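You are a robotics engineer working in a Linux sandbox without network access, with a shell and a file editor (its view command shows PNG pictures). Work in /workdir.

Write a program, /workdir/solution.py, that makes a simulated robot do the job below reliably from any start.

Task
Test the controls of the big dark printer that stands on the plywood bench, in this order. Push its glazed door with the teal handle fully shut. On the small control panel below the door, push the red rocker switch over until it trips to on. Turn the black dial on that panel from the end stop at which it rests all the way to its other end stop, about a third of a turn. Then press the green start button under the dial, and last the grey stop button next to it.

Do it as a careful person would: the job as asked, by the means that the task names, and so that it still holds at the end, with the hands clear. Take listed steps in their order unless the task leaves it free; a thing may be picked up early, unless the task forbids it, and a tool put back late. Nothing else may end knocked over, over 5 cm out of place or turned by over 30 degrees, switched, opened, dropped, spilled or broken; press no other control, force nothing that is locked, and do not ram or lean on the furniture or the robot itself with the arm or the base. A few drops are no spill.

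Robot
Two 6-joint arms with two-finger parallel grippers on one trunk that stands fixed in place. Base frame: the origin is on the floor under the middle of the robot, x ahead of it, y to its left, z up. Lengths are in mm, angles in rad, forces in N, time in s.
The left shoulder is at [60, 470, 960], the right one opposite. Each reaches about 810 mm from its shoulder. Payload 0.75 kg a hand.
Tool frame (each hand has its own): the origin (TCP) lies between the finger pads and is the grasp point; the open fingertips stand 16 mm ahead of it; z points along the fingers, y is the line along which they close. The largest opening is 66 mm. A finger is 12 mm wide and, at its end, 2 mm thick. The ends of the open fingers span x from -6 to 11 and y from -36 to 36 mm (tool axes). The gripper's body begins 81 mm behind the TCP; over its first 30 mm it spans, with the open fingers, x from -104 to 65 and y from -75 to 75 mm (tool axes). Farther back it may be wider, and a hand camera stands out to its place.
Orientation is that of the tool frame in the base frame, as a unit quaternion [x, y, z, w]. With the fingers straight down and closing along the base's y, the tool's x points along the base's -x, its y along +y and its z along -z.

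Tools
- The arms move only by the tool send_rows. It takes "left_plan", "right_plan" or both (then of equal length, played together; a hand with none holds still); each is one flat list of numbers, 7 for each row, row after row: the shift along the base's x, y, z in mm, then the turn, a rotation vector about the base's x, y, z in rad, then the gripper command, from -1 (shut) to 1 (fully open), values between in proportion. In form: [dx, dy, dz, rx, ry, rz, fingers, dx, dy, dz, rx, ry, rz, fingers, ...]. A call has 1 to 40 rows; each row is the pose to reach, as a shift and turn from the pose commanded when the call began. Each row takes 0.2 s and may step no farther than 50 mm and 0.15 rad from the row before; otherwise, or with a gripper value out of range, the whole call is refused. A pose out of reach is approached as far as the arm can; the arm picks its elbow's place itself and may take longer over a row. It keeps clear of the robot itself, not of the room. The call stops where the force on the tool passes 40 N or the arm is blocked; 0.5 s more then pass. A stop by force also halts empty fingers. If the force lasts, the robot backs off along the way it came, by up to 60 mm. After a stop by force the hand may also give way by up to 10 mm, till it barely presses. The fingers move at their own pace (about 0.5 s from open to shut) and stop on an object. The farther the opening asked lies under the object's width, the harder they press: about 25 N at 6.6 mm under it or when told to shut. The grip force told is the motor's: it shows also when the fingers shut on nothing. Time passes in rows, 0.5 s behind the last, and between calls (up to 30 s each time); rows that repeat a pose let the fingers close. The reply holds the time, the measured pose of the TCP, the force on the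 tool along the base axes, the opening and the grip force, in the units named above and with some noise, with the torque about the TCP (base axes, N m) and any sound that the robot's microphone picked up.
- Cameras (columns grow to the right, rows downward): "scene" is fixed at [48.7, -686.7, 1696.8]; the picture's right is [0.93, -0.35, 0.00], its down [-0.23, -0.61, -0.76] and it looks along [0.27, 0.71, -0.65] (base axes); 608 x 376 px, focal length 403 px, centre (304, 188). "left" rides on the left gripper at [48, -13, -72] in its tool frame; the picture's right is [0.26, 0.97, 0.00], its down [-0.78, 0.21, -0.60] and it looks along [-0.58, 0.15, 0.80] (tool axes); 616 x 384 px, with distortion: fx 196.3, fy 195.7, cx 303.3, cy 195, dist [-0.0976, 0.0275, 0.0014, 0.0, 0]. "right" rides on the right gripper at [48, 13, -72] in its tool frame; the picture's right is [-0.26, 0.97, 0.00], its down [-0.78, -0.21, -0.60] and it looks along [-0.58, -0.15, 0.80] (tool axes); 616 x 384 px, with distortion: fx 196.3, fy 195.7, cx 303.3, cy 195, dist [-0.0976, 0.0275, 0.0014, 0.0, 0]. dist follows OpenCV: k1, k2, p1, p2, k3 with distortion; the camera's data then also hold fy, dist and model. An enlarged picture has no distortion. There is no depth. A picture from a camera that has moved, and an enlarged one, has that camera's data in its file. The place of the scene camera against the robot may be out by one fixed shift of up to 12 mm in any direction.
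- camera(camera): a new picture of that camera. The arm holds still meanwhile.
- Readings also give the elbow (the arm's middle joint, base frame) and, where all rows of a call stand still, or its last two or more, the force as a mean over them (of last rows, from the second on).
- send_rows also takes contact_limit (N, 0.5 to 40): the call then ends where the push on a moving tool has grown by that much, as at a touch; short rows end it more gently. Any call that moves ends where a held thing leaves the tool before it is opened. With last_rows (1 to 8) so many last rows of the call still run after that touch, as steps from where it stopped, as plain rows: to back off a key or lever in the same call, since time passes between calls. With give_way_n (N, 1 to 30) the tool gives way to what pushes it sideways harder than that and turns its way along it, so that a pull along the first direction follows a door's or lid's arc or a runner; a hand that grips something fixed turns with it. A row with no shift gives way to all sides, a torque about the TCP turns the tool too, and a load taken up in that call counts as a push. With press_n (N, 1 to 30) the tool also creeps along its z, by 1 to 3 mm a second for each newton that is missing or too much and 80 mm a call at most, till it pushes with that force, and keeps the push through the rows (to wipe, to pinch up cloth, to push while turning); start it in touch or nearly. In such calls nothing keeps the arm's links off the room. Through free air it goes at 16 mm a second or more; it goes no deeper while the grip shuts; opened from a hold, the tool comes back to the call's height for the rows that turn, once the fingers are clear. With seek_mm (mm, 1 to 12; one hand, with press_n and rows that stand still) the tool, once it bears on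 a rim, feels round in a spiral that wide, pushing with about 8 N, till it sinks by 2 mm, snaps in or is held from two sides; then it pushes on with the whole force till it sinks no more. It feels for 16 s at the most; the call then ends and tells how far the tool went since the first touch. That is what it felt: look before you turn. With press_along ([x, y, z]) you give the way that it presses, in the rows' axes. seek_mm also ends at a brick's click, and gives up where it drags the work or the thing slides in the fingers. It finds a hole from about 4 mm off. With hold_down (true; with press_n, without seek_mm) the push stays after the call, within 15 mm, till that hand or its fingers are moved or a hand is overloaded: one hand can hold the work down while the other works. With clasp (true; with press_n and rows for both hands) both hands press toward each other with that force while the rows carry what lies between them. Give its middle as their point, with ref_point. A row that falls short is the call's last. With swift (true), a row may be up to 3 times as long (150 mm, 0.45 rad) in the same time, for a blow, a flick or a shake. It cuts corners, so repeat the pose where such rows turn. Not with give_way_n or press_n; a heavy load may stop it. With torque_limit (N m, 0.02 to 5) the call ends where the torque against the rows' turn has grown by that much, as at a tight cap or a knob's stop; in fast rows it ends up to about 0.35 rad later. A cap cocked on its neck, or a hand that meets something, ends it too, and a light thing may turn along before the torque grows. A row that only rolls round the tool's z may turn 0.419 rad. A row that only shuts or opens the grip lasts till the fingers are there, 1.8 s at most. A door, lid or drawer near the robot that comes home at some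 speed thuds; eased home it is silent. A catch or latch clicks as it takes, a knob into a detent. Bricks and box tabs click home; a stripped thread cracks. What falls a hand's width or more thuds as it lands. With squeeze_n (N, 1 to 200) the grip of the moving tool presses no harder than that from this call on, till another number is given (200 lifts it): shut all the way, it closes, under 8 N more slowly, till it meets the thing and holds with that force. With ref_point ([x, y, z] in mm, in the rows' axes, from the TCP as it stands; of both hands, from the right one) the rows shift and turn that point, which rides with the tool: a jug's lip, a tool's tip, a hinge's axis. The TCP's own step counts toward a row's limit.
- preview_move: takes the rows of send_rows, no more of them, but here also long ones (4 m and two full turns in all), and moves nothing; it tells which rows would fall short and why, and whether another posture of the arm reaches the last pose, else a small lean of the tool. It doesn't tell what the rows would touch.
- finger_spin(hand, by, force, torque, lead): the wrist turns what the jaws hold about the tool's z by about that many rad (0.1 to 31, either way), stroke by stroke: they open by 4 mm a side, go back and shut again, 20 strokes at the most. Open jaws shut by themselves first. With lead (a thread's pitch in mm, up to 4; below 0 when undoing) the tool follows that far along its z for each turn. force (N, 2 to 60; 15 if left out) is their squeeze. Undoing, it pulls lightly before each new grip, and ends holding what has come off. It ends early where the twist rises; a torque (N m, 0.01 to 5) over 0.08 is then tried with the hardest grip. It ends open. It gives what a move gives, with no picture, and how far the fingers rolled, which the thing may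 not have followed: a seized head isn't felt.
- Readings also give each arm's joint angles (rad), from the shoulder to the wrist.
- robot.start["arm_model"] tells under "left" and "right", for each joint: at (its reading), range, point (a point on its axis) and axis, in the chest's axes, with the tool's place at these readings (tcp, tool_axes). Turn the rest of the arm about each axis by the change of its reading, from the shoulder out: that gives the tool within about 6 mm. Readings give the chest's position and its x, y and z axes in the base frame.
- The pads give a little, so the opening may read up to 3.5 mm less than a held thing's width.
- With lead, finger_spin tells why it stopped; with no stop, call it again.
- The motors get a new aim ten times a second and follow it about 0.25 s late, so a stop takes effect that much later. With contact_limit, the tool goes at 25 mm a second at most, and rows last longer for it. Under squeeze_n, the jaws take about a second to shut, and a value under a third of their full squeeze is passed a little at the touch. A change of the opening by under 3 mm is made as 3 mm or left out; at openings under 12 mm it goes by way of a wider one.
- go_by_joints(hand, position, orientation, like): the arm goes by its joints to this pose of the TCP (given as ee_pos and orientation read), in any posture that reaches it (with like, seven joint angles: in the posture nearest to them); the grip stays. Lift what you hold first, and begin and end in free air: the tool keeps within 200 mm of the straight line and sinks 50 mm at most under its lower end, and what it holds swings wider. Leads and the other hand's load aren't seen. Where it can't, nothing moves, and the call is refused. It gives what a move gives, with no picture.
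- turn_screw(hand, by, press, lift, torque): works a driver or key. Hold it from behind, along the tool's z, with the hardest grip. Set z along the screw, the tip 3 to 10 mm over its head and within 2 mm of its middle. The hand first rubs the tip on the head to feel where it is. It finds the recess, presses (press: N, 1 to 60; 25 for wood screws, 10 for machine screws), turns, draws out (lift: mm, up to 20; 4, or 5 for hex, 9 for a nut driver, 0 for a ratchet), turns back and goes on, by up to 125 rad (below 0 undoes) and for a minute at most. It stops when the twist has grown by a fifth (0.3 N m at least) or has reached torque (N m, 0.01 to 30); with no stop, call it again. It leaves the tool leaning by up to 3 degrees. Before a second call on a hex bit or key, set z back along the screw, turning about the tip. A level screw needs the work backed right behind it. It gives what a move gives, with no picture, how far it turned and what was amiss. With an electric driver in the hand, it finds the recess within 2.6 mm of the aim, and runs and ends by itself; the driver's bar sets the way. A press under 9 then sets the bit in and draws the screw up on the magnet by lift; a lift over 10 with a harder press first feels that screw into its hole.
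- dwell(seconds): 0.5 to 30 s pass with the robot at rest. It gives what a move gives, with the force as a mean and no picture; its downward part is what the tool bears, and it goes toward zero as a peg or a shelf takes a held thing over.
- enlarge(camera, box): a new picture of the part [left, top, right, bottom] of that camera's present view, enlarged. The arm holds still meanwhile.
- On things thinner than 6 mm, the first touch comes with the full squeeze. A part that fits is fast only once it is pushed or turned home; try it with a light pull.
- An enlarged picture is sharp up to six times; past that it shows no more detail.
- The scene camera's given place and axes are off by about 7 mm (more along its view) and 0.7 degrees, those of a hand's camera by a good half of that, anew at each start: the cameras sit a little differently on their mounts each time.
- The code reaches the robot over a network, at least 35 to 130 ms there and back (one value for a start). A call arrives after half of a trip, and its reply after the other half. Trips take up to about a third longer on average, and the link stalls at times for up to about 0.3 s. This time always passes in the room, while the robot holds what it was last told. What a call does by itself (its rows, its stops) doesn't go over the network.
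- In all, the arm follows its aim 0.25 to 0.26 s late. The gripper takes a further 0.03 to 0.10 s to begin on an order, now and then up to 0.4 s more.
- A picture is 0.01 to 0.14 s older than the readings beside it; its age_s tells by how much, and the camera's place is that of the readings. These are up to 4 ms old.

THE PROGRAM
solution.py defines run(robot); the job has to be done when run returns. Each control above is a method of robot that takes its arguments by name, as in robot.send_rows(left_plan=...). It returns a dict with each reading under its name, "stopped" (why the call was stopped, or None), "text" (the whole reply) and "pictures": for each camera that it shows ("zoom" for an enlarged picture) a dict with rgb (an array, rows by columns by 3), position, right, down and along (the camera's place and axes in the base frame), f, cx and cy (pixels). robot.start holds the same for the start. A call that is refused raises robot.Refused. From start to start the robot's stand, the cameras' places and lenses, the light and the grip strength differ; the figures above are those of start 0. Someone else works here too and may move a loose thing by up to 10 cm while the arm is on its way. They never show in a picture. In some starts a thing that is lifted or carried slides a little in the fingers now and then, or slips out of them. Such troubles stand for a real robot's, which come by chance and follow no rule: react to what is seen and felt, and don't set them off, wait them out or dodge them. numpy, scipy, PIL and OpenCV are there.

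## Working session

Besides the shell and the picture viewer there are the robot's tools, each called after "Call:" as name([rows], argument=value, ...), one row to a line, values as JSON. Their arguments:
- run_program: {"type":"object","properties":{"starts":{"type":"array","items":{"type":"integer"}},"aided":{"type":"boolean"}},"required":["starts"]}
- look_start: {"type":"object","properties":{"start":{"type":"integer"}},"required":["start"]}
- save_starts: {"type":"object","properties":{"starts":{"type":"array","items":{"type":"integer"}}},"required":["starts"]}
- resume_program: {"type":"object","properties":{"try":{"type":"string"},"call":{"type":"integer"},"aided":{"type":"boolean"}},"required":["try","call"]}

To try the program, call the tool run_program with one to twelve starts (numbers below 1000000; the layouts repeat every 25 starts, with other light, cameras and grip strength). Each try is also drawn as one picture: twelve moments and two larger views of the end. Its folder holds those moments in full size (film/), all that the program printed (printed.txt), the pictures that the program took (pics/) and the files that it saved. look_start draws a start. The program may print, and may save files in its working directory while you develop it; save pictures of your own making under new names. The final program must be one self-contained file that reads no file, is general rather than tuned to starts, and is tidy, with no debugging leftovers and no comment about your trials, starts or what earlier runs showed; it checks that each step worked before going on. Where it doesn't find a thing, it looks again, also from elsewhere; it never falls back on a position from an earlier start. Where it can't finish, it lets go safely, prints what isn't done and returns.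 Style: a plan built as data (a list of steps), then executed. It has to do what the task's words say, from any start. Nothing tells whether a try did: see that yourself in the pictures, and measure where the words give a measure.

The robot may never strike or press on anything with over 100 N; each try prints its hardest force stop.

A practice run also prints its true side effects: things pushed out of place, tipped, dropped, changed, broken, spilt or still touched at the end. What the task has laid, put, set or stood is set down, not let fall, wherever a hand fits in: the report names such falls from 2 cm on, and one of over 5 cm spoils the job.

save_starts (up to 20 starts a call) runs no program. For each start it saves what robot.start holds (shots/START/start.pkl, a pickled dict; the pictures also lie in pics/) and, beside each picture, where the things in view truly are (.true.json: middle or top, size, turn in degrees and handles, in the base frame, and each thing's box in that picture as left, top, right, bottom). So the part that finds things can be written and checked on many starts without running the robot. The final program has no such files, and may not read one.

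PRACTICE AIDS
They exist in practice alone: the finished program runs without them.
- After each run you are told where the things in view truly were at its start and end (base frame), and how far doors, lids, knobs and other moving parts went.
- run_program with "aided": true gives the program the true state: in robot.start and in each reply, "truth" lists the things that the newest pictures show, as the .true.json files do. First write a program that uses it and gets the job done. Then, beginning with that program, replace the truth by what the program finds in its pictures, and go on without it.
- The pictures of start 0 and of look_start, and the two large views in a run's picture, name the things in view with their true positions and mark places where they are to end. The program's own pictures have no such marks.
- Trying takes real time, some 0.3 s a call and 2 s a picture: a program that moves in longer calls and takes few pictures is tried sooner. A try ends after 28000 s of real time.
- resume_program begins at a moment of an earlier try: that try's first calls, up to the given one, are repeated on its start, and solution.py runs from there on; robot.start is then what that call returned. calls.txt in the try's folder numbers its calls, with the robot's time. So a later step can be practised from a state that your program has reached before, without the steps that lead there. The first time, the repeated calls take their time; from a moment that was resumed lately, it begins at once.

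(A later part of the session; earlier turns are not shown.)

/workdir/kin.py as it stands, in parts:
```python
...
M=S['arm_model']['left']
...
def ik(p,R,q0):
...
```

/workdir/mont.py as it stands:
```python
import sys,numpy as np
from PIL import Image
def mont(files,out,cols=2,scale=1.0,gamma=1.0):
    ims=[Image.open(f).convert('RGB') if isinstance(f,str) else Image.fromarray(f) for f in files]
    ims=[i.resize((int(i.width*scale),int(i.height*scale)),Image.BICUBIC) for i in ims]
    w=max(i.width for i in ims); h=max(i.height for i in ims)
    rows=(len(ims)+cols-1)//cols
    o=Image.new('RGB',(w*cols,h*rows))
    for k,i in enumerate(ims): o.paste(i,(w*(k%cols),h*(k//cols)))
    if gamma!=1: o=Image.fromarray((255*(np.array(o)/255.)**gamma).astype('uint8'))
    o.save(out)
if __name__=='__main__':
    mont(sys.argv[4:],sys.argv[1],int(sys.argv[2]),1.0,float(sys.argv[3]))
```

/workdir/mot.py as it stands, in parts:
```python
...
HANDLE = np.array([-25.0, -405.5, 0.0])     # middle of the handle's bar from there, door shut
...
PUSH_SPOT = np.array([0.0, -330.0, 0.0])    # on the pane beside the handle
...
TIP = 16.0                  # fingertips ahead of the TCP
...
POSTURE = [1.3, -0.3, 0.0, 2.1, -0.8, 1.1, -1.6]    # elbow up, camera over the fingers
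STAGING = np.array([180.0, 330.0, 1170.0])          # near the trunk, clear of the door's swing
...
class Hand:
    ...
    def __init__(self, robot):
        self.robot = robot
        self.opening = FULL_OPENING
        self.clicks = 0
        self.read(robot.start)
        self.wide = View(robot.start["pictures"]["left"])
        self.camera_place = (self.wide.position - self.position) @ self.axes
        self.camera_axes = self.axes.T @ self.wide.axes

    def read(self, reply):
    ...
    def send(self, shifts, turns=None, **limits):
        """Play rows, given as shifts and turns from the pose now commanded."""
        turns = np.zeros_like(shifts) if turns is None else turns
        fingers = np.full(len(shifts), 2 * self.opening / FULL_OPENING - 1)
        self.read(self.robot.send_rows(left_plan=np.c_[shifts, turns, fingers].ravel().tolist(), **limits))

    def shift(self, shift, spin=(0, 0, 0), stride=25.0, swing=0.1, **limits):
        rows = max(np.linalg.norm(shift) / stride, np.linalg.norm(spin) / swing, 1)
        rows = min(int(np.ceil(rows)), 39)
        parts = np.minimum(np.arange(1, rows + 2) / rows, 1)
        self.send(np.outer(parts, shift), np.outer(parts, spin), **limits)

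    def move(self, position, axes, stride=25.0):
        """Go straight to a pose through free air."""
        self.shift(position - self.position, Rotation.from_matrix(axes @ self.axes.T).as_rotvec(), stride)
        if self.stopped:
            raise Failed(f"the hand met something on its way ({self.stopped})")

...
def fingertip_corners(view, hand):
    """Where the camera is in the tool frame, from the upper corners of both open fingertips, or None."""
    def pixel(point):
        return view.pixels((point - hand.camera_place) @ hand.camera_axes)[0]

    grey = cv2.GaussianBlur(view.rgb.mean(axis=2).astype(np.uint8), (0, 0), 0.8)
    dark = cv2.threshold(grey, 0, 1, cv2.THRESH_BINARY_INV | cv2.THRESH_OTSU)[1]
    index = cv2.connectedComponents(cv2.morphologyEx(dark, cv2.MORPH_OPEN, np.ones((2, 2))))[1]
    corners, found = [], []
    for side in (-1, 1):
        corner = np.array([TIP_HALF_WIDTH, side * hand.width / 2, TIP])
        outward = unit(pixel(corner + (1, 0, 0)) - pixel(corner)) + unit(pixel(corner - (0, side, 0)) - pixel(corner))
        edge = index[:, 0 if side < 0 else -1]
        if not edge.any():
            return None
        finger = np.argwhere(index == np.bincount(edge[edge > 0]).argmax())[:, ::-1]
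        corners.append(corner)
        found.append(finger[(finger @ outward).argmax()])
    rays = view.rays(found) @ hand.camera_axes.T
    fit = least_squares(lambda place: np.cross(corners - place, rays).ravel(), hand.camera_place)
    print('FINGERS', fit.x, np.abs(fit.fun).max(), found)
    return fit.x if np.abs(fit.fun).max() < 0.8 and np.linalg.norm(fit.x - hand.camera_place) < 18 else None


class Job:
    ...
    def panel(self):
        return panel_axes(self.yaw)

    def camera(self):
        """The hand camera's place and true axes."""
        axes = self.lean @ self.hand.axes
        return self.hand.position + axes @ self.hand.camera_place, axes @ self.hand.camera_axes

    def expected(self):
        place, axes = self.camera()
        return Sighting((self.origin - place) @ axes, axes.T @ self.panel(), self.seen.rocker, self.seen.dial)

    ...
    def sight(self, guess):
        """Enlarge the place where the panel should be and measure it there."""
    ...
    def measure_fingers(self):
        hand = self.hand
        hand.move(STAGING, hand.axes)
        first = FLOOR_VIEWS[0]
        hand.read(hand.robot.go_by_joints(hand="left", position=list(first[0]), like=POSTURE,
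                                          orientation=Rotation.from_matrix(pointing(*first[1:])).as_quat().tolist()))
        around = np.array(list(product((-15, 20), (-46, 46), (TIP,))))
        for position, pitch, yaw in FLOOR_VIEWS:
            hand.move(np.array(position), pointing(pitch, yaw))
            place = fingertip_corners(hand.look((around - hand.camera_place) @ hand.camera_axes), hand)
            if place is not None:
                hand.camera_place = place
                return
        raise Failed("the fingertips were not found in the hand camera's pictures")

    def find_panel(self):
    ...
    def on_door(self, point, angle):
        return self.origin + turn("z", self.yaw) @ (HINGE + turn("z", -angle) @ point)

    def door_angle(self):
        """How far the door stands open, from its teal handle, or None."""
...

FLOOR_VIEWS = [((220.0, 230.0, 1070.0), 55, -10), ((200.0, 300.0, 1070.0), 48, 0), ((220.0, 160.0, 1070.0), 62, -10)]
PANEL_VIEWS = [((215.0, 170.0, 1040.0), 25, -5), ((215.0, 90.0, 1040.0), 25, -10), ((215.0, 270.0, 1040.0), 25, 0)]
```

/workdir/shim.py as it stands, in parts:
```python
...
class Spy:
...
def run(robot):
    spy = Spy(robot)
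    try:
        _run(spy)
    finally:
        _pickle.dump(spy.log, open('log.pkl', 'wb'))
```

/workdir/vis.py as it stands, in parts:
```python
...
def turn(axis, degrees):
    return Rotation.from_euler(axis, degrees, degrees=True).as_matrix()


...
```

Call:
resume_program(try="007_start1", call=47, aided=true)

```text
start 1: the program crashed; ended at 49 s after 0 calls; force stops 1, the hardest at 40 N; side effects: none; picture: runs/008_start1/film.png
truly, at the start (base frame, mm): bench printer door middle [389.0, 208.0, 1142.0], turned to 25.0 degrees (shut 0.0, open 120.0); bench printer power switch middle [453.0, 166.0, 832.0], turned to -12.0 degrees (shut -12.0, open 12.0); bench printer file dial middle [451.0, 54.0, 846.0], turned to -60.0 degrees (shut -60.0, open 60.0); bench printer start button middle [452.0, 64.0, 820.0], slid to -0.0 (shut 0.0, open 2.0); bench printer stop button middle [452.0, 43.0, 820.0], slid to -0.0 (shut 0.0, open 2.0); lower left cabinet door middle [440.0, -518.0, 1094.0], turned to 0.0 degrees (shut 0.0, open 112.0); printer two door middle [490.0, -491.0, 1095.0], turned to 0.0 degrees (shut 0.0, open 88.0); printer two print head middle [635.0, -581.0, 1240.0], slid to 0.0 (shut -216.0, open 26.0); printer two gantry middle [670.0, -486.0, 1220.0], slid to 0.0 (shut -70.0, open 210.0); printer two heated bed middle [675.0, -473.0, 935.0], slid to -0.0 (shut -54.0, open 214.0); bench printer gantry middle [625.0, 193.0, 1297.0], slid to 0.0 (shut -35.0, open 325.0)
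truly, at the end (base frame, mm): bench printer door middle [480.0, 189.0, 1142.0], turned to -0.0 degrees (shut 0.0, open 120.0); bench printer power switch middle [453.0, 166.0, 832.0], turned to -12.0 degrees (shut -12.0, open 12.0); bench printer file dial middle [451.0, 54.0, 846.0], turned to -60.0 degrees (shut -60.0, open 60.0); bench printer start button middle [452.0, 64.0, 820.0], slid to -0.0 (shut 0.0, open 2.0); bench printer stop button middle [452.0, 43.0, 820.0], slid to -0.0 (shut 0.0, open 2.0); memory stick middle [473.0, 4.0, 851.0], turned 90.0 degrees; lower left cabinet door middle [440.0, -518.0, 1094.0], turned to 0.0 degrees (shut 0.0, open 112.0); printer two door middle [490.0, -491.0, 1095.0], turned to 0.0 degrees (shut 0.0, open 88.0); bench printer heated bed middle [708.0, 204.0, 1002.0], slid to -0.0 (shut -114.0, open 223.0); printer two print head middle [635.0, -581.0, 1240.0], slid to 0.0 (shut -216.0, open 26.0); large print sheet middle [701.0, 205.0, 1021.0], turned -90.0 degrees; printer two gantry middle [670.0, -486.0, 1220.0], slid to 0.0 (shut -70.0, open 210.0); smoked side pane middle [650.0, -185.0, 921.0], turned -90.0 degrees; black spare panel middle [647.0, -195.0, 901.0], turned -90.0 degrees; printer two heated bed middle [675.0, -473.0, 935.0], slid to -0.0 (shut -54.0, open 214.0)
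truly, parts that move: bench printer door turns from 0 (shut) to 120 (open) degrees: 25 at the start, -0 to 25 on the way, -0 at the end; bench printer power switch turns from -12 (shut) to 12 (open) degrees: -12 at the start, -12 to -12 on the way, -12 at the end; bench printer file dial turns from -60 (shut) to 60 (open) degrees: -60 at the start, -60 to -60 on the way, -60 at the end; bench printer start button slides from 0 (shut) to 2 (open) mm: -0 at the start, -0 to -0 on the way, -0 at the end; bench printer stop button slides from 0 (shut) to 2 (open) mm: -0 at the start, -0 to -0 on the way, -0 at the end; lower left cabinet door turns from 0 (shut) to 112 (open) degrees: 0 at the start, 0 to 0 on the way, 0 at the end; printer two door turns from 0 (shut) to 88 (open) degrees: 0 at the start, 0 to 0 on the way, 0 at the end; printer two print head slides from -216 (shut) to 26 (open) mm: 0 at the start, 0 to 0 on the way, 0 at the end
dict_keys(['stopped', 'text', 'time', 'left_ee_pos', 'left_orientation', 'left_ft_force', 'left_torque', 'left_grip_width', 'left_grip_force', 'left_joint angles', 'left_elbow', 'right_ee_pos', 'right_orientation', 'right_ft_force', 'right_torque', 'right_grip_width', 'right_grip_force', 'right_joint angles', 'right_elbow', 'chest position', 'chest axes', 'stops so far', '2.27 times; it has an f, cx and cy of its own', 'truth', 'pictures', 'arm_model']) dict_keys(['zoom'])
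Traceback (most recent call last):
  File "solution.py", line 448, in run
    _run(spy)
    ~~~~^^^^^
  File "solution.py", line 388, in run
    j=Job(robot); h=j.hand
  File "solution.py", line 288, in __init__
    self.hand = Hand(robot)
                ~~~~^^^^^^^
  File "solution.py", line 216, in __init__
    self.wide = View(robot.start["pictures"]["left"])
                     ~~~~~~~~~~~~~~~~~~~~~~~^^^^^^^^
KeyError: 'left'
```

```bash
cd /workdir; python3 - <<'E'
s=open('shim.py').read()
s=s.replace("    spy = Spy(robot)\n","    spy = Spy(robot)\n    if 'left' not in spy.start['pictures']: spy.start['pictures']['left'] = robot.camera(camera='left')['pictures']['left']; spy.n += 1\n")
open('shim.py','w').write(s)
E
sed -i '/print(robot.start.keys/d' body.py; cat vis.py mot.py body.py shim.py > solution.py
```

```text
(no output)
```

Call:
resume_program(try="007_start1", call=47, aided=true)

```text
start 1: the program ran to its end; ended at 154 s after 122 calls; force stops 0; side effects: none; picture: runs/009_start1/film.png
truly, at the start (base frame, mm): bench printer door middle [389.0, 208.0, 1142.0], turned to 25.0 degrees (shut 0.0, open 120.0); bench printer power switch middle [453.0, 166.0, 832.0], turned to -12.0 degrees (shut -12.0, open 12.0); bench printer file dial middle [451.0, 54.0, 846.0], turned to -60.0 degrees (shut -60.0, open 60.0); bench printer start button middle [452.0, 64.0, 820.0], slid to -0.0 (shut 0.0, open 2.0); bench printer stop button middle [452.0, 43.0, 820.0], slid to -0.0 (shut 0.0, open 2.0); lower left cabinet door middle [440.0, -518.0, 1094.0], turned to 0.0 degrees (shut 0.0, open 112.0); printer two door middle [490.0, -491.0, 1095.0], turned to 0.0 degrees (shut 0.0, open 88.0); printer two print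 head middle [635.0, -581.0, 1240.0], slid to 0.0 (shut -216.0, open 26.0); printer two gantry middle [670.0, -486.0, 1220.0], slid to 0.0 (shut -70.0, open 210.0); printer two heated bed middle [675.0, -473.0, 935.0], slid to -0.0 (shut -54.0, open 214.0); bench printer gantry middle [625.0, 193.0, 1297.0], slid to 0.0 (shut -35.0, open 325.0)
truly, at the end (base frame, mm): bench printer door middle [480.0, 189.0, 1142.0], turned to -0.0 degrees (shut 0.0, open 120.0); bench printer power switch middle [454.0, 166.0, 834.0], turned to 12.0 degrees (shut -12.0, open 12.0); bench printer file dial middle [451.0, 54.0, 846.0], turned to 51.9 degrees (shut -60.0, open 60.0); bench printer start button middle [452.0, 64.0, 820.0], slid to -0.0 (shut 0.0, open 2.0); bench printer stop button middle [452.0, 43.0, 820.0], slid to -0.0 (shut 0.0, open 2.0); memory stick middle [473.0, 4.0, 851.0], turned 90.0 degrees; lower left cabinet door middle [440.0, -518.0, 1094.0], turned to 0.0 degrees (shut 0.0, open 112.0); printer two door middle [490.0, -491.0, 1095.0], turned to 0.0 degrees (shut 0.0, open 88.0); printer two print head middle [635.0, -581.0, 1240.0], slid to 0.0 (shut -216.0, open 26.0); smoked side pane middle [650.0, -185.0, 921.0], turned -90.0 degrees; black spare panel middle [647.0, -195.0, 901.0], turned -90.0 degrees; printer two gantry middle [670.0, -486.0, 1220.0], slid to 0.0 (shut -70.0, open 210.0); black spare panel middle [650.0, -203.0, 902.0], turned -90.0 degrees; wrapped spare pane middle [650.0, -211.0, 963.0], turned -90.0 degrees; bench printer heated bed middle [708.0, 204.0, 1002.0], slid to -0.0 (shut -114.0, open 223.0); large print sheet middle [701.0, 205.0, 1021.0], turned -90.0 degrees
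truly, parts that move: bench printer door turns from 0 (shut) to 120 (open) degrees: 25 at the start, -0 to 25 on the way, -0 at the end; bench printer power switch turns from -12 (shut) to 12 (open) degrees: -12 at the start, -12 to 12 on the way, 12 at the end; bench printer file dial turns from -60 (shut) to 60 (open) degrees: -60 at the start, -60 to 51.9 on the way, 51.9 at the end; bench printer start button slides from 0 (shut) to 2 (open) mm: -0 at the start, -0 to 2 on the way, -0 at the end; bench printer stop button slides from 0 (shut) to 2 (open) mm: -0 at the start, -0 to 2 on the way, -0 at the end; lower left cabinet door turns from 0 (shut) to 112 (open) degrees: 0 at the start, 0 to 0 on the way, 0 at the end; printer two door turns from 0 (shut) to 88 (open) degrees: 0 at the start, 0 to 0 on the way, 0 at the end; printer two print head slides from -216 (shut) to 26 (open) mm: 0 at the start, 0 to 0 on the way, 0 at the end
 9.2 j6 -0.705  
   tip [ 10.58 -25.45   3.46] dF [ 3.1   0.23 -0.07]
  #108 send t 143.9 p [442.9, 49.3, 827.2] F [-8.8, 13.8, 7.2] T [0.02, -0.18, 0.28] w 0.0 9.6 j6 -0.705  
   tip [ 11.08 -25.62   2.77] dF [-0.29 -0.74  1.14]
  #109 send t 144.9 p [443.3, 49.2, 827.0] F [-7.6, 13.3, 7.2] T [0.0, -0.14, 0.31] w 0.0 9.4 j6 -0.705  
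   tip [ 11.17 -25.7    2.33] dF [ 0.2  -0.41 -0.02]
  #110 send t 145.8 p [443.5, 49.0, 827.0] F [-9.1, 13.7, 8.0] T [0.01, -0.15, 0.32] w 0.0 9.3 j6 -0.705 click 
   tip [ 11.4  -25.65   2.13] dF [-0.18 -0.06  1.65]
  #111 truth {'door': -0.0, 'power switch': 12.0, 'file dial': 51.9, 'start button': -0.0, 'stop button': 1.4}
  #112 send t 146.8 p [444.3, 49.0, 826.9] F [-11.3, 16.8, 9.5] T [0.0, -0.09, -0.03] w 0.0 9.5 j6 -0.707  
   tip [ 11.39 -25.57   1.34] dF [-3.26  0.77  4.21]
  #113 send t 147.8 p [444.4, 48.9, 826.8] F [-14.1, 18.5, 10.5] T [0.01, -0.02, -0.09] w 0.0 9.2 j6 -0.707  
   tip [ 11.44 -25.63   1.21] dF [-4.94  0.96  7.19]
  #114 send t 148.8 p [444.5, 48.9, 826.8] F [-16.5, 19.6, 11.3] T [0.01, -0.09, -0.05] w 0.0 9.3 j6 -0.709  
   tip [ 11.42 -25.61   1.11] dF [-6.01  1.06  9.73]
  #115 send t 149.7 p [444.6, 48.8, 826.7] F [-16.1, 14.4, 8.6] T [0.03, -0.37, 0.29] w 0.0 9.7 j6 -0.709  
   tip [ 11.52 -25.67   0.99] dF [-0.82 -1.41  8.55]
  #116 truth {'door': -0.0, 'power switch': 12.0, 'file dial': 51.9, 'start button': -0.0, 'stop button': 2.0}
  #117 send t 150.7 p [444.6, 48.7, 826.7] F [-20.4, 20.8, 11.1] T [0.1, -0.33, 0.16] w 0.0 9.5 j6 -0.709  
   tip [ 11.64 -25.7    0.99] dF [-7.18 -0.21 13.43]
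  #118 send t 151.7 p [444.7, 48.7, 826.6] F [-22.9, 23.7, 13.4] T [0.06, -0.34, 0.15] w 0.0 9.5 j6 -0.709  
   tip [ 11.62 -25.77   0.87] dF [-10.05   1.3   16.49]
  #119 truth {'door': -0.0, 'power switch': 12.0, 'file dial': 51.9, 'start button': -0.0, 'stop button': 2.0}
  #120 send t 152.9 p [410.0, 51.7, 820.9] F [7.4, -14.4, -11.5] T [-0.04, 0.25, -0.34] w 0.0 9.6 j6 -0.693  
tip [  8.99 -40.99  32.68]
  #121 send t 154.0 p [379.2, 49.0, 847.3] F [4.6, -14.3, -10.1] T [-0.03, 0.25, -0.24] w 65.7 0.1 j6 -0.682  
tip [ 12.07 -23.95  69.53] ang [-0.06  0.07 -0.07]
  #122 truth {'door': -0.0, 'power switch': 12.0, 'file dial': 51.9, 'start button': -0.0, 'stop button': -0.0}
  fit [0.31 0.49 0.82 0.14 0.23 0.05 0.22 0.19 0.71] [ True  True  True  True  True  True  True  True  True]
SEEN tcp [ 12.62 -22.2   85.31] yaw -0.74 origin [467.48  60.47 845.12] lean [ 1.73  2.63 -2.37] rocker 11.6 dial 52.1
```

```bash
cd /workdir; cat > show.py <<'E'
import sys,re
out=[]
for l in open(sys.argv[1]):
    l=l.rstrip()
    l=re.sub(r'\s+',' ',l).replace(' True','1').replace('False','0').replace("'",'').replace('power ','').replace('file ','').replace(' button','')
    if ' send ' in l and len(sys.argv)>2 and sys.argv[2]=='short':
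        l=re.sub(r'send t \S+ p \[.*?\] ','',l); l=re.sub(r'T \[.*?\] ','',l); l=re.sub(r'j6 \S+','',l)
    if l.strip().startswith('tip') and out: out[-1]+=' |'+l
    else: out.append(l)
print('\n'.join(out))
E
python3 show.py runs/009_start1/printed.txt short | head -112; python3 mont.py v/m.png 2 1 $(ls runs/009_start1/pics/*zoom.png | tail -12 | head -8)
```

```text
 #2 F [5.7, -9.6, -11.1] w 66.0 0.0  |tip [-110.36 -10.34 78.64] ang [ 0.31 -0.49 0.81]
 #3 F [1.1, -6.6, -10.5] w 66.0 0.0  |tip [-112.69 -2.38 71.21] ang [ 0.09 -0.1 -0.23]
 #4 F [-7.0, 9.0, 4.8] w 66.0 0.0  |tip [-112.29 7.17 54.86] ang [-0.65 0.53 -0.8 ]
 #5 truth {door: -0.0, switch: -12.0, dial: -60.0, start: -0.0, stop: -0.0}
 fit None None
 fit None None
 fit [0.13 0.22 0.74 0.04 0.02 0.14 0.04] [1111 0 0111]
SEEN tcp [-112.51 6.87 71.54] yaw -0.46 origin [469.46 59.15 846.98] lean [ 1.53 1.32 -2.07] rocker -11.3 dial -59.4
 #6 F [-7.1, 8.5, 7.1] w 0.0 19.6  |tip [-111.83 -0.6 38.41] ang [ 0.37 -0.02 -0.26]
 #7 F [-7.3, 8.7, 6.5] w 0.0 19.3  |tip [-111.88 -1.45 25.86] ang [-0.17 0.45 0.04]
 #8 F [-8.2, 9.2, 7.1] w 0.0 19.5  |tip [-111.96 -1.28 18.59] ang [-0.06 -0.45 -0.45]
 #9 F [-6.5, 9.5, 6.8] w 0.0 19.8  |tip [-111.21 -3.58 14.06] ang [-0.02 -0.28 -0.13]
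 #10 F [-5.9, 9.4, 6.3] w 0.0 19.5  | tip [-111.64 -2.76 12.83] dF [ 0.1 -0.32 -0.72]
 #11 F [-7.6, 8.8, 6.4] w 0.0 20.1  | tip [-111.34 -2.97 12.46] dF [ 0.71 -0.69 0.94]
 #12 F [-7.5, 8.1, 7.4] w 0.0 19.2  | tip [-111.34 -1.66 11.26] dF [1.41 0.3 1.12]
 #13 F [-7.9, 9.8, 6.3] w 0.0 19.2  | tip [-111.44 -1.53 10.78] dF [-0.29 -0.87 1.21]
 #14 truth {door: -0.0, switch: -12.0, dial: -60.0, start: -0.0, stop: -0.0}
 #15 F [-11.4, 11.8, 8.4] w 0.0 19.4  | tip [-111.34 -1.99 10.23] dF [-2.26 0.18 5.17]
 #16 F [-12.4, 12.1, 7.7] w 0.0 20.1  | tip [-111.39 -1.94 10.04] dF [-2.55 -0.77 5.94]
 #17 F [-14.3, 10.3, 7.9] w 0.0 19.2  | tip [-111.37 -1.88 9.85] dF [-0.74 -1.09 7.81]
 #18 F [-11.5, 10.6, 9.1] w 0.0 19.4  | tip [-111.28 -0.31 7.79] dF [-1.06 0.83 5.45]
 #19 truth {door: -0.0, switch: -0.2, dial: -60.0, start: -0.0, stop: -0.0}
 #20 F [-10.8, 9.0, 8.8] w 0.0 19.7  click | tip [-111.29 -0.62 6.76] dF [0.53 0.74 4.68]
 #21 F [-16.4, 14.1, 11.6] w 0.0 19.6  | tip [-111.22 -0.66 6.54] dF [-4.52 1.88 10.88]
 #22 F [-17.6, 12.5, 11.9] w 0.0 19.6  | tip [-111.19 -0.78 6.51] dF [-2.91 1.84 12.1 ]
 #23 F [-22.0, 16.0, 12.7] w 0.0 19.5  | tip [-111.09 -0.75 6.41] dF [-6.37 1.38 16.58]
 #24 truth {door: -0.0, switch: 12.0, dial: -60.0, start: -0.0, stop: -0.0}
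 #25 F [-24.8, 18.2, 14.4] w 0.0 19.8  | tip [-111.1 -0.82 6.29] dF [-8.55 2.24 19.75]
 #26 truth {door: -0.0, switch: 12.0, dial: -60.0, start: -0.0, stop: -0.0}
 #27 F [7.1, -9.9, -11.4] w 0.0 19.8  |tip [-112.1 -12.49 40.87]
 #28 F [6.4, -9.6, -10.1] w 65.7 0.2  |tip [-111.16 0.27 70.15] ang [-0.08 0.29 0.12]
 #29 truth {door: -0.0, switch: 12.0, dial: -60.0, start: -0.0, stop: -0.0}
 fit [0.3 0.17 0.6 0.17 5.35 0.14 0.1 0.14 0.12] [111111111]
SEEN tcp [-112.38 -0.35 84.54] yaw -0.08 origin [468.8 58.51 847.93] lean [ 1.15 1.11 -2.43] rocker 10.2 dial -60.0
 #30 F [-1.9, 14.3, 5.5] w 65.7 0.0  |tip [-2.13 8.77 86.37] ang [ 0.05 0.7 -0.23]
 #31 F [-6.3, 14.1, 5.7] w 65.7 0.1  |tip [-0.24 -0.42 70.32] ang [ 0.05 0.24 -0.06]
 #32 F [-6.1, 13.7, 6.7] w 65.7 0.1  |tip [ 0.02 -0.58 52.38] ang [ 0.06 0.3 -0.55]
 #33 truth {door: -0.0, switch: 12.0, dial: -60.0, start: -0.0, stop: -0.0}
 fit None None
 #34 F [-5.5, 13.9, 6.4] w 39.7 0.0  |tip [ 0.17 -0.27 38.66] ang [ 0.21 -0.06 -0.26]
 #35 F [-6.3, 13.0, 5.6] w 39.7 0.0  |tip [ 0.46 -0.62 25.64] ang [-0.2 -0.28 0.01]
 #36 F [-7.3, 13.0, 6.5] w 39.7 0.0  |tip [-0.24 -0.54 16.11] ang [ 0.1 -0.1 0.12]
 #37 F [-8.2, 13.5, 6.5] w 39.7 0.1  |tip [0.62 0.75 7.83] ang [-0.03 0.11 0.14]
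 #38 truth {door: -0.0, switch: 12.0, dial: -60.0, start: -0.0, stop: -0.0}
 #39 F [-5.7, 8.9, 4.6] w 22.0 14.1 
 #40 F [-4.5, 8.6, 5.0] w 22.0 14.2  |tip [1.14 0.1 7. ]
 #41 F [-6.8, 8.9, 5.2] w 22.0 13.9  | tip [ 0.58 -0.46 6.96] Tz 0.02
 #42 truth {door: -0.0, switch: 12.0, dial: -49.7, start: -0.0, stop: -0.0}
 #43 F [-4.4, -1.0, 1.7] w 22.0 14.3  | tip [ 0.27 -1.34 6.93] Tz -0.10
 #44 F [-8.2, 9.9, 5.0] w 22.0 13.9  | tip [-0.67 -1.82 6.79] Tz -0.01
 #45 F [-8.5, 2.4, 3.7] w 22.0 13.5  | tip [-1.29 -2.22 6.59] Tz -0.03
 #46 F [-6.4, -1.4, 2.1] w 22.0 14.0  | tip [-1.82 -2.79 6.33] Tz -0.14
 #47 F [-4.9, -2.1, 0.9] w 22.0 14.2  | tip [-2.81 -3.86 5.42] Tz -0.18
 #48 truth {door: -0.0, switch: 12.0, dial: -5.6, start: -0.0, stop: -0.0}
 #49 F [-5.8, -0.8, 1.2] w 21.7 13.7  click | tip [-3.87 -4.78 4.67] Tz -0.12
 #50 F [-5.6, -0.8, 0.0] w 20.8 15.7  | tip [-5.33 -5.59 3.12] Tz -0.14
 #51 F [-6.5, 0.0, 2.2] w 20.8 15.0  | tip [-6.79 -4.97 3. ] Tz -0.23
 #52 F [-7.6, 5.0, 2.3] w 20.8 15.0  | tip [-7.76 -4.58 2.93] Tz -0.18
 #53 F [-6.1, 3.0, 2.4] w 21.1 15.5  | tip [-8.66 -3.27 2.21] Tz -0.15
 #54 truth {door: -0.0, switch: 12.0, dial: 30.3, start: -0.0, stop: -0.0}
 #55 F [-7.9, 8.0, 3.8] w 21.1 15.7  | tip [-8.97 -2.71 1.96] Tz -0.10
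 #56 F [-5.0, 0.7, 3.1] w 21.1 16.0  | tip [-9.15 -1.93 1.48] Tz -0.20
 #57 truth {door: -0.0, switch: 12.0, dial: 40.2, start: -0.0, stop: -0.0}
 #58 F [-8.6, 9.5, 4.9] w 21.1 16.1  | tip [-9.48 -1.41 1.53] Tz -0.11
 #59 F [-6.0, 5.0, 4.2] w 21.4 16.2  | tip [-9.25 -0.84 0.77] Tz -0.12
 #60 truth {door: -0.0, switch: 12.0, dial: 50.4, start: -0.0, stop: -0.0}
 #61 truth {door: -0.0, switch: 12.0, dial: 50.4, start: -0.0, stop: -0.0}
 #62 F [-0.5, 2.4, 0.8] w 39.7 0.1 
 #63 F [0.8, 2.1, 0.6] w 39.7 0.1 
 #64 F [6.7, -14.7, -9.6] w 40.3 0.2 
 #65 F [3.2, -3.1, -8.1] w 66.0 0.0  |tip [-2.59 -1.08 69.85] ang [ 1.49 -0.19 0.63]
 #66 truth {door: -0.0, switch: 12.0, dial: 51.9, start: -0.0, stop: -0.0}
 fit [0.29 0.39 0.3 0.12 0.43 0.07 0.18 0.17 0.53] [111111111]
SEEN tcp [ 0.83 0.11 86. ] yaw -0.43 origin [468.64 61.02 846.79] lean [ 1.48 0.59 -2.72] rocker 10.7 dial 52.2
 #67 F [4.4, -13.7, -8.8] w 66.0 0.1  |tip [ -9.09 -20.86 86.29] ang [-0.07 0.5 -0.82]
 #68 F [-5.0, 9.6, 2.2] w 66.0 0.0  |tip [-11.02 -17.93 72.72] ang [-0.34 0.02 -0.44]
 #69 F [-5.1, 13.2, 7.2] w 66.0 0.1  |tip [ -9.25 -20.97 53.5 ] ang [ 0.02 0.35 -0.75]
 #70 truth {door: -0.0, switch: 12.0, dial: 51.9, start: -0.0, stop: -0.0}
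 fit [0.46 0.29 0.39 0.17 0.09 0.02 0.21 0.08 0.57] [111111111]
SEEN tcp [-10.75 -21.23 69.92] yaw -0.41 origin [469.08 59.54 846.84] lean [ 1.41 0.86 -2.74] rocker 10.5 dial 52.3
 #71 F [-6.4, 11.9, 7.3] w 45.9 0.0  |tip [-11.04 -25.58 38.63] ang [-0.01 0.02 -0.06]
 #72 F [-3.6, 7.2, 4.9] w 10.8 0.1  |tip [ -9.2 -25.84 24.51] ang [-0.15 -0.14 0.12]
 #73 F [-8.1, 13.1, 8.1] w 0.0 5.7  |tip [-11.98 -25.72 14.14] ang [-0.11 0.09 0.44]
 #74 F [-7.0, 12.6, 7.6] w 0.0 5.5  |tip [ -9.87 -25.52 9.31] ang [ 0.11 -0.08 -0.41]
 #75 F [-7.0, 13.8, 7.2] w 0.0 4.8  | tip [-10.3 -25.6 7.95] dF [-1.2 -0.39 -0.1 ]
 #76 F [-6.8, 13.3, 7.3] w 0.0 5.3  | tip [ -9.83 -25.57 6.39] dF [-0.7 -0.23 -0.27]
 #77 F [-7.3, 10.7, 6.5] w 0.0 5.4  | tip [-10.35 -25.57 5.67] dF [ 1.9 -1.14 -0.03]
 #78 F [-7.9, 12.4, 7.3] w 0.0 5.3  | tip [-10.34 -25.39 5.41] dF [ 0.21 -0.54 0.78]
 #79 truth {door: -0.0, switch: 12.0, dial: 51.9, start: -0.0, stop: -0.0}
 #80 F [-7.3, 13.7, 7.5] w 0.0 5.3  | tip [ -9.87 -25.49 4.24] dF [-1.1 -0.18 0.27]
 #81 F [-8.1, 11.3, 6.0] w 0.0 5.1  | tip [ -9.62 -25.55 3.7 ] dF [ 1.31 -1.84 0.61]
 #82 F [-10.0, 13.8, 7.7] w 0.0 5.0  click | tip [ -9.75 -25.64 3.04] dF [-1.18 -0.73 2.92]
 #83 F [-11.7, 16.9, 9.3] w 0.0 5.6  | tip [ -9.78 -25.55 2.34] dF [-4.27 0.33 5.02]
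 #84 truth {door: -0.0, switch: 12.0, dial: 51.9, start: 2.0, stop: -0.0}
 #85 F [-14.3, 17.9, 10.0] w 0.0 5.4  | tip [ -9.65 -25.62 2.22] dF [-5.25 0.28 7.71]
 #86 F [-15.0, 14.3, 10.6] w 0.0 4.6  | tip [ -9.6 -25.62 2.22] dF [-1.64 0.68 8.53]
 #87 F [-18.8, 19.5, 11.2] w 0.0 5.3  | tip [ -9.5 -25.69 2.09] dF [-6.82 0.19 12.38]
 #88 F [-21.8, 24.2, 14.5] w 0.0 5.6  | tip [ -9.52 -25.66 2. ] dF [-11.49 2.53 16.21]
 #89 truth {door: -0.0, switch: 12.0, dial: 51.9, start: 2.0, stop: -0.0}
 #90 truth {door: -0.0, switch: 12.0, dial: 51.9, start: 2.0, stop: -0.0}
 #91 F [6.4, -12.8, -11.2] w 0.0 4.9  |tip [-12.08 -40.9 34.31]
 #92 F [6.0, -12.7, -10.5] w 65.7 0.1  |tip [-10.11 -23.5 69.78] ang [-0.09 0.34 0.02]
 #93 truth {door: -0.0, switch: 12.0, dial: 51.9, start: -0.0, stop: -0.0}
 fit [0.54 0.25 0.41 0.21 0.34 0.08 0.17 0.03 0.56] [111111111]
SEEN tcp [ -9.98 -23.56 85.73] yaw -0.41 origin [469.03 59.68 846.82] lean [ 1.47 0.97 -2.63] rocker 11.0 dial 52.4
 #94 F [-1.9, 12.4, 3.3] w 65.7 0.1  |tip [ 10.04 -15.32 88.14] ang [-0.04 0.38 -1.16]
 #95 F [-5.5, 13.7, 6.3] w 65.7 0.1  |tip [ 12.07 -21.59 71.17] ang [-0.18 -0.03 -0.4 ]
 #96 F [-6.2, 13.6, 8.1] w 65.7 0.0  |tip [ 10.42 -25.79 52.3 ] ang [-0.06 -0.18 -0.17]
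 #97 truth {door: -0.0, switch: 12.0, dial: 51.9, start: -0.0, stop: -0.0}
 fit [0.3 0.38 1.16 0.28 0.1 0.05 0.25 0.32 0.64] [111111111]
SEEN tcp [ 11.09 -25.43 67.44] yaw -0.54 origin [468.13 60.21 846.76] lean [ 1.62 1.38 -2.45] rocker 10.6 dial 52.0
 #98 F [-4.4, 8.0, 5.0] w 40.6 0.0  |tip [ 11.37 -25.34 37.41] ang [-0.02 0.07 0.25]
```

View /workdir/v/m.png

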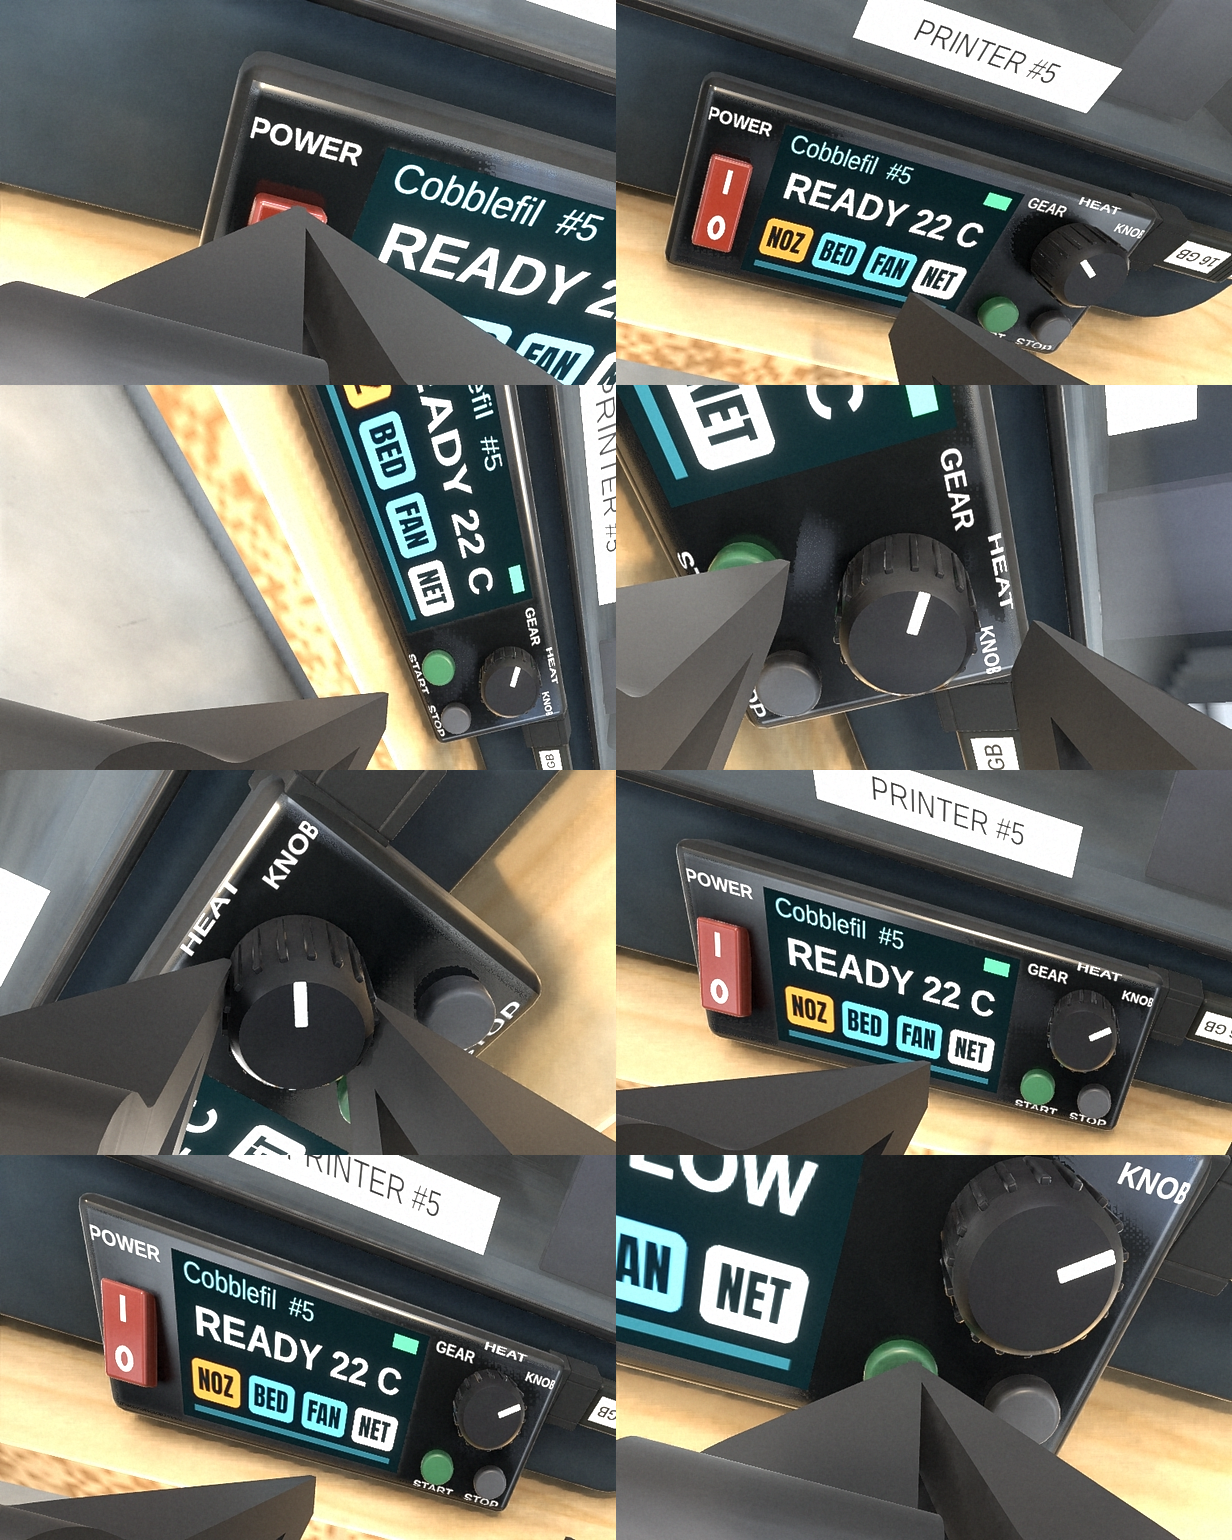

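```bash
cd /workdir; python3 - <<'E'
s=open('mot.py').read()
s=s.replace("""        edge = index[:, 0 if side < 0 else -1]
        if not edge.any():
            return None
        finger = np.argwhere(index == np.bincount(edge[edge > 0]).argmax())[:, ::-1]
""","""        edge = index[:, 0 if side < 0 else -1]
        if not edge.any():
            return None
        finger = np.argwhere(index == np.bincount(edge[edge > 0]).argmax())[:, ::-1]
        finger = finger[np.linalg.norm(finger - pixel(corner), axis=1) < 0.16 * view.matrix[0, 0]]
        if not len(finger):
            return None
""")
s=s.replace("""        self.read(robot.start)
""","""        self.read(robot.start)
        self.aim = self.position
""")
s=s.replace("""        self.read(self.robot.send_rows(left_plan=np.c_[shifts, turns, fingers].ravel().tolist(), **limits))
""","""        self.read(self.robot.send_rows(left_plan=np.c_[shifts, turns, fingers].ravel().tolist(), **limits))
        self.aim = self.position if self.stopped else self.aim + shifts[-1]
""")
s=s.replace("""        first = FLOOR_VIEWS[0]
        hand.read(hand.robot.go_by_joints(hand="left", position=list(first[0]), like=POSTURE,
                                          orientation=Rotation.from_matrix(pointing(*first[1:])).as_quat().tolist()))
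""","""        hand.move(STAGING, pointing(90, 90))
""")
s=s.replace("FLOOR_VIEWS = [((220.0, 230.0, 1070.0), 55, -10), ((200.0, 300.0, 1070.0), 48, 0),","FLOOR_VIEWS = [((230.0, 290.0, 1070.0), 48, 0), ((220.0, 230.0, 1070.0), 55, -10),")
open('mot.py','w').write(s)
E
cat > body.py <<'E'
FACING=np.array([[0,1,0],[1,0,0],[0,0,-1.]])
def run(robot):
    j=Job(robot); h=j.hand
    j.measure_fingers()
    j.find_panel()
    h.move(j.on_door(HANDLE,0)*(0,1,1)+(190,130,30), pointing(0,-15))
    a=j.door_angle()
    h.opening=0
    axes=j.lean.T@pointing(10,j.yaw-a/2); z=pointing(10,j.yaw-a/2)[:,2]
    def at(ang): return j.on_door(PUSH_SPOT,ang)-TIP*z
    h.move(at(a+8),axes)
    angs=np.linspace(a+8,5,20)[1:]
    h.send(np.array([at(x)-at(a+8) for x in angs]))
    d=turn('z',j.yaw)[:,0]
    print('expected end',at(0),'lag',h.aim-h.position)
    f0=h.force@d; fc=None
    for i in range(40):
        h.shift(d*2)
        if h.clicks and fc is None: fc=h.force@d
        if (fc is not None and fc-h.force@d>5) or np.linalg.norm(h.force)>34 or h.stopped: break
    h.shift(-d*60); print('lag',h.aim-h.position)
    h.opening=66
    def tipnow(): return (h.position+TIP*(j.lean@h.axes)[:,2]-j.origin)@j.panel()
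    def go(tip,roll=0,stride=25):
        T=j.panel()@FACING@turn('z',roll)
        h.move(j.origin+j.panel()@tip-TIP*T[:,2], j.lean.T@T,stride)
        print('tip',tipnow(), 'lag',(h.aim-h.position)@j.panel())
    h.move(j.on_door(HANDLE,0)+(-150,110,-60), pointing(10,-5))
    go((-40,0,115)); j.sight(j.expected())
    go((-40,-8,95)); go((-40,-8,80))
    for roll in (0,-30,-60,-30,0,30,60,75,30,0):
        h.shift((0,0,0),h.axes[:,2]*np.radians(roll-getattr(h,'roll',0)),swing=0.2); h.roll=roll
        print('ROLL',roll); j.sight(j.expected())
    go((-40,-8,120))
E
cat vis.py mot.py body.py shim.py > solution.py; python3 - <<'E'
import numpy as np
from kin import *
q=M['at']
np.set_printoptions(precision=2,suppress=True)
from vis import turn
def pointing(p,y): return turn("ZY",[y,p])@np.array([[0,0,1.0],[0,-1,0],[1,0,0]])
print(pointing(90,90), pointing(90,180))
for p,R in (((180,330,1170),pointing(90,180)),((180,330,1170),pointing(90,135)),((180,330,1170),pointing(90,90)),((230,290,1070),pointing(48,0))):
    q,e=ik(np.array(p),R,q); print(q,e)
E
```

```text
[[ 0.  1.  0.]
 [ 1. -0.  0.]
 [ 0.  0. -1.]] [[-1.  0. -0.]
 [ 0.  1.  0.]
 [ 0.  0. -1.]]
[ 0.86 -0.5   0.    1.67  0.    1.98  0.86] 3.858299417542139e-13
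[ 0.86 -0.5   0.    1.67  0.    1.98  0.08] 2.9435262034401096e-12
[ 0.86 -0.5   0.    1.67 -0.    1.98 -0.71] 8.103424114067862e-11
[ 1.37 -0.58  0.    2.24 -0.73  1.38 -1.66] 5.769396758159051e-13
```

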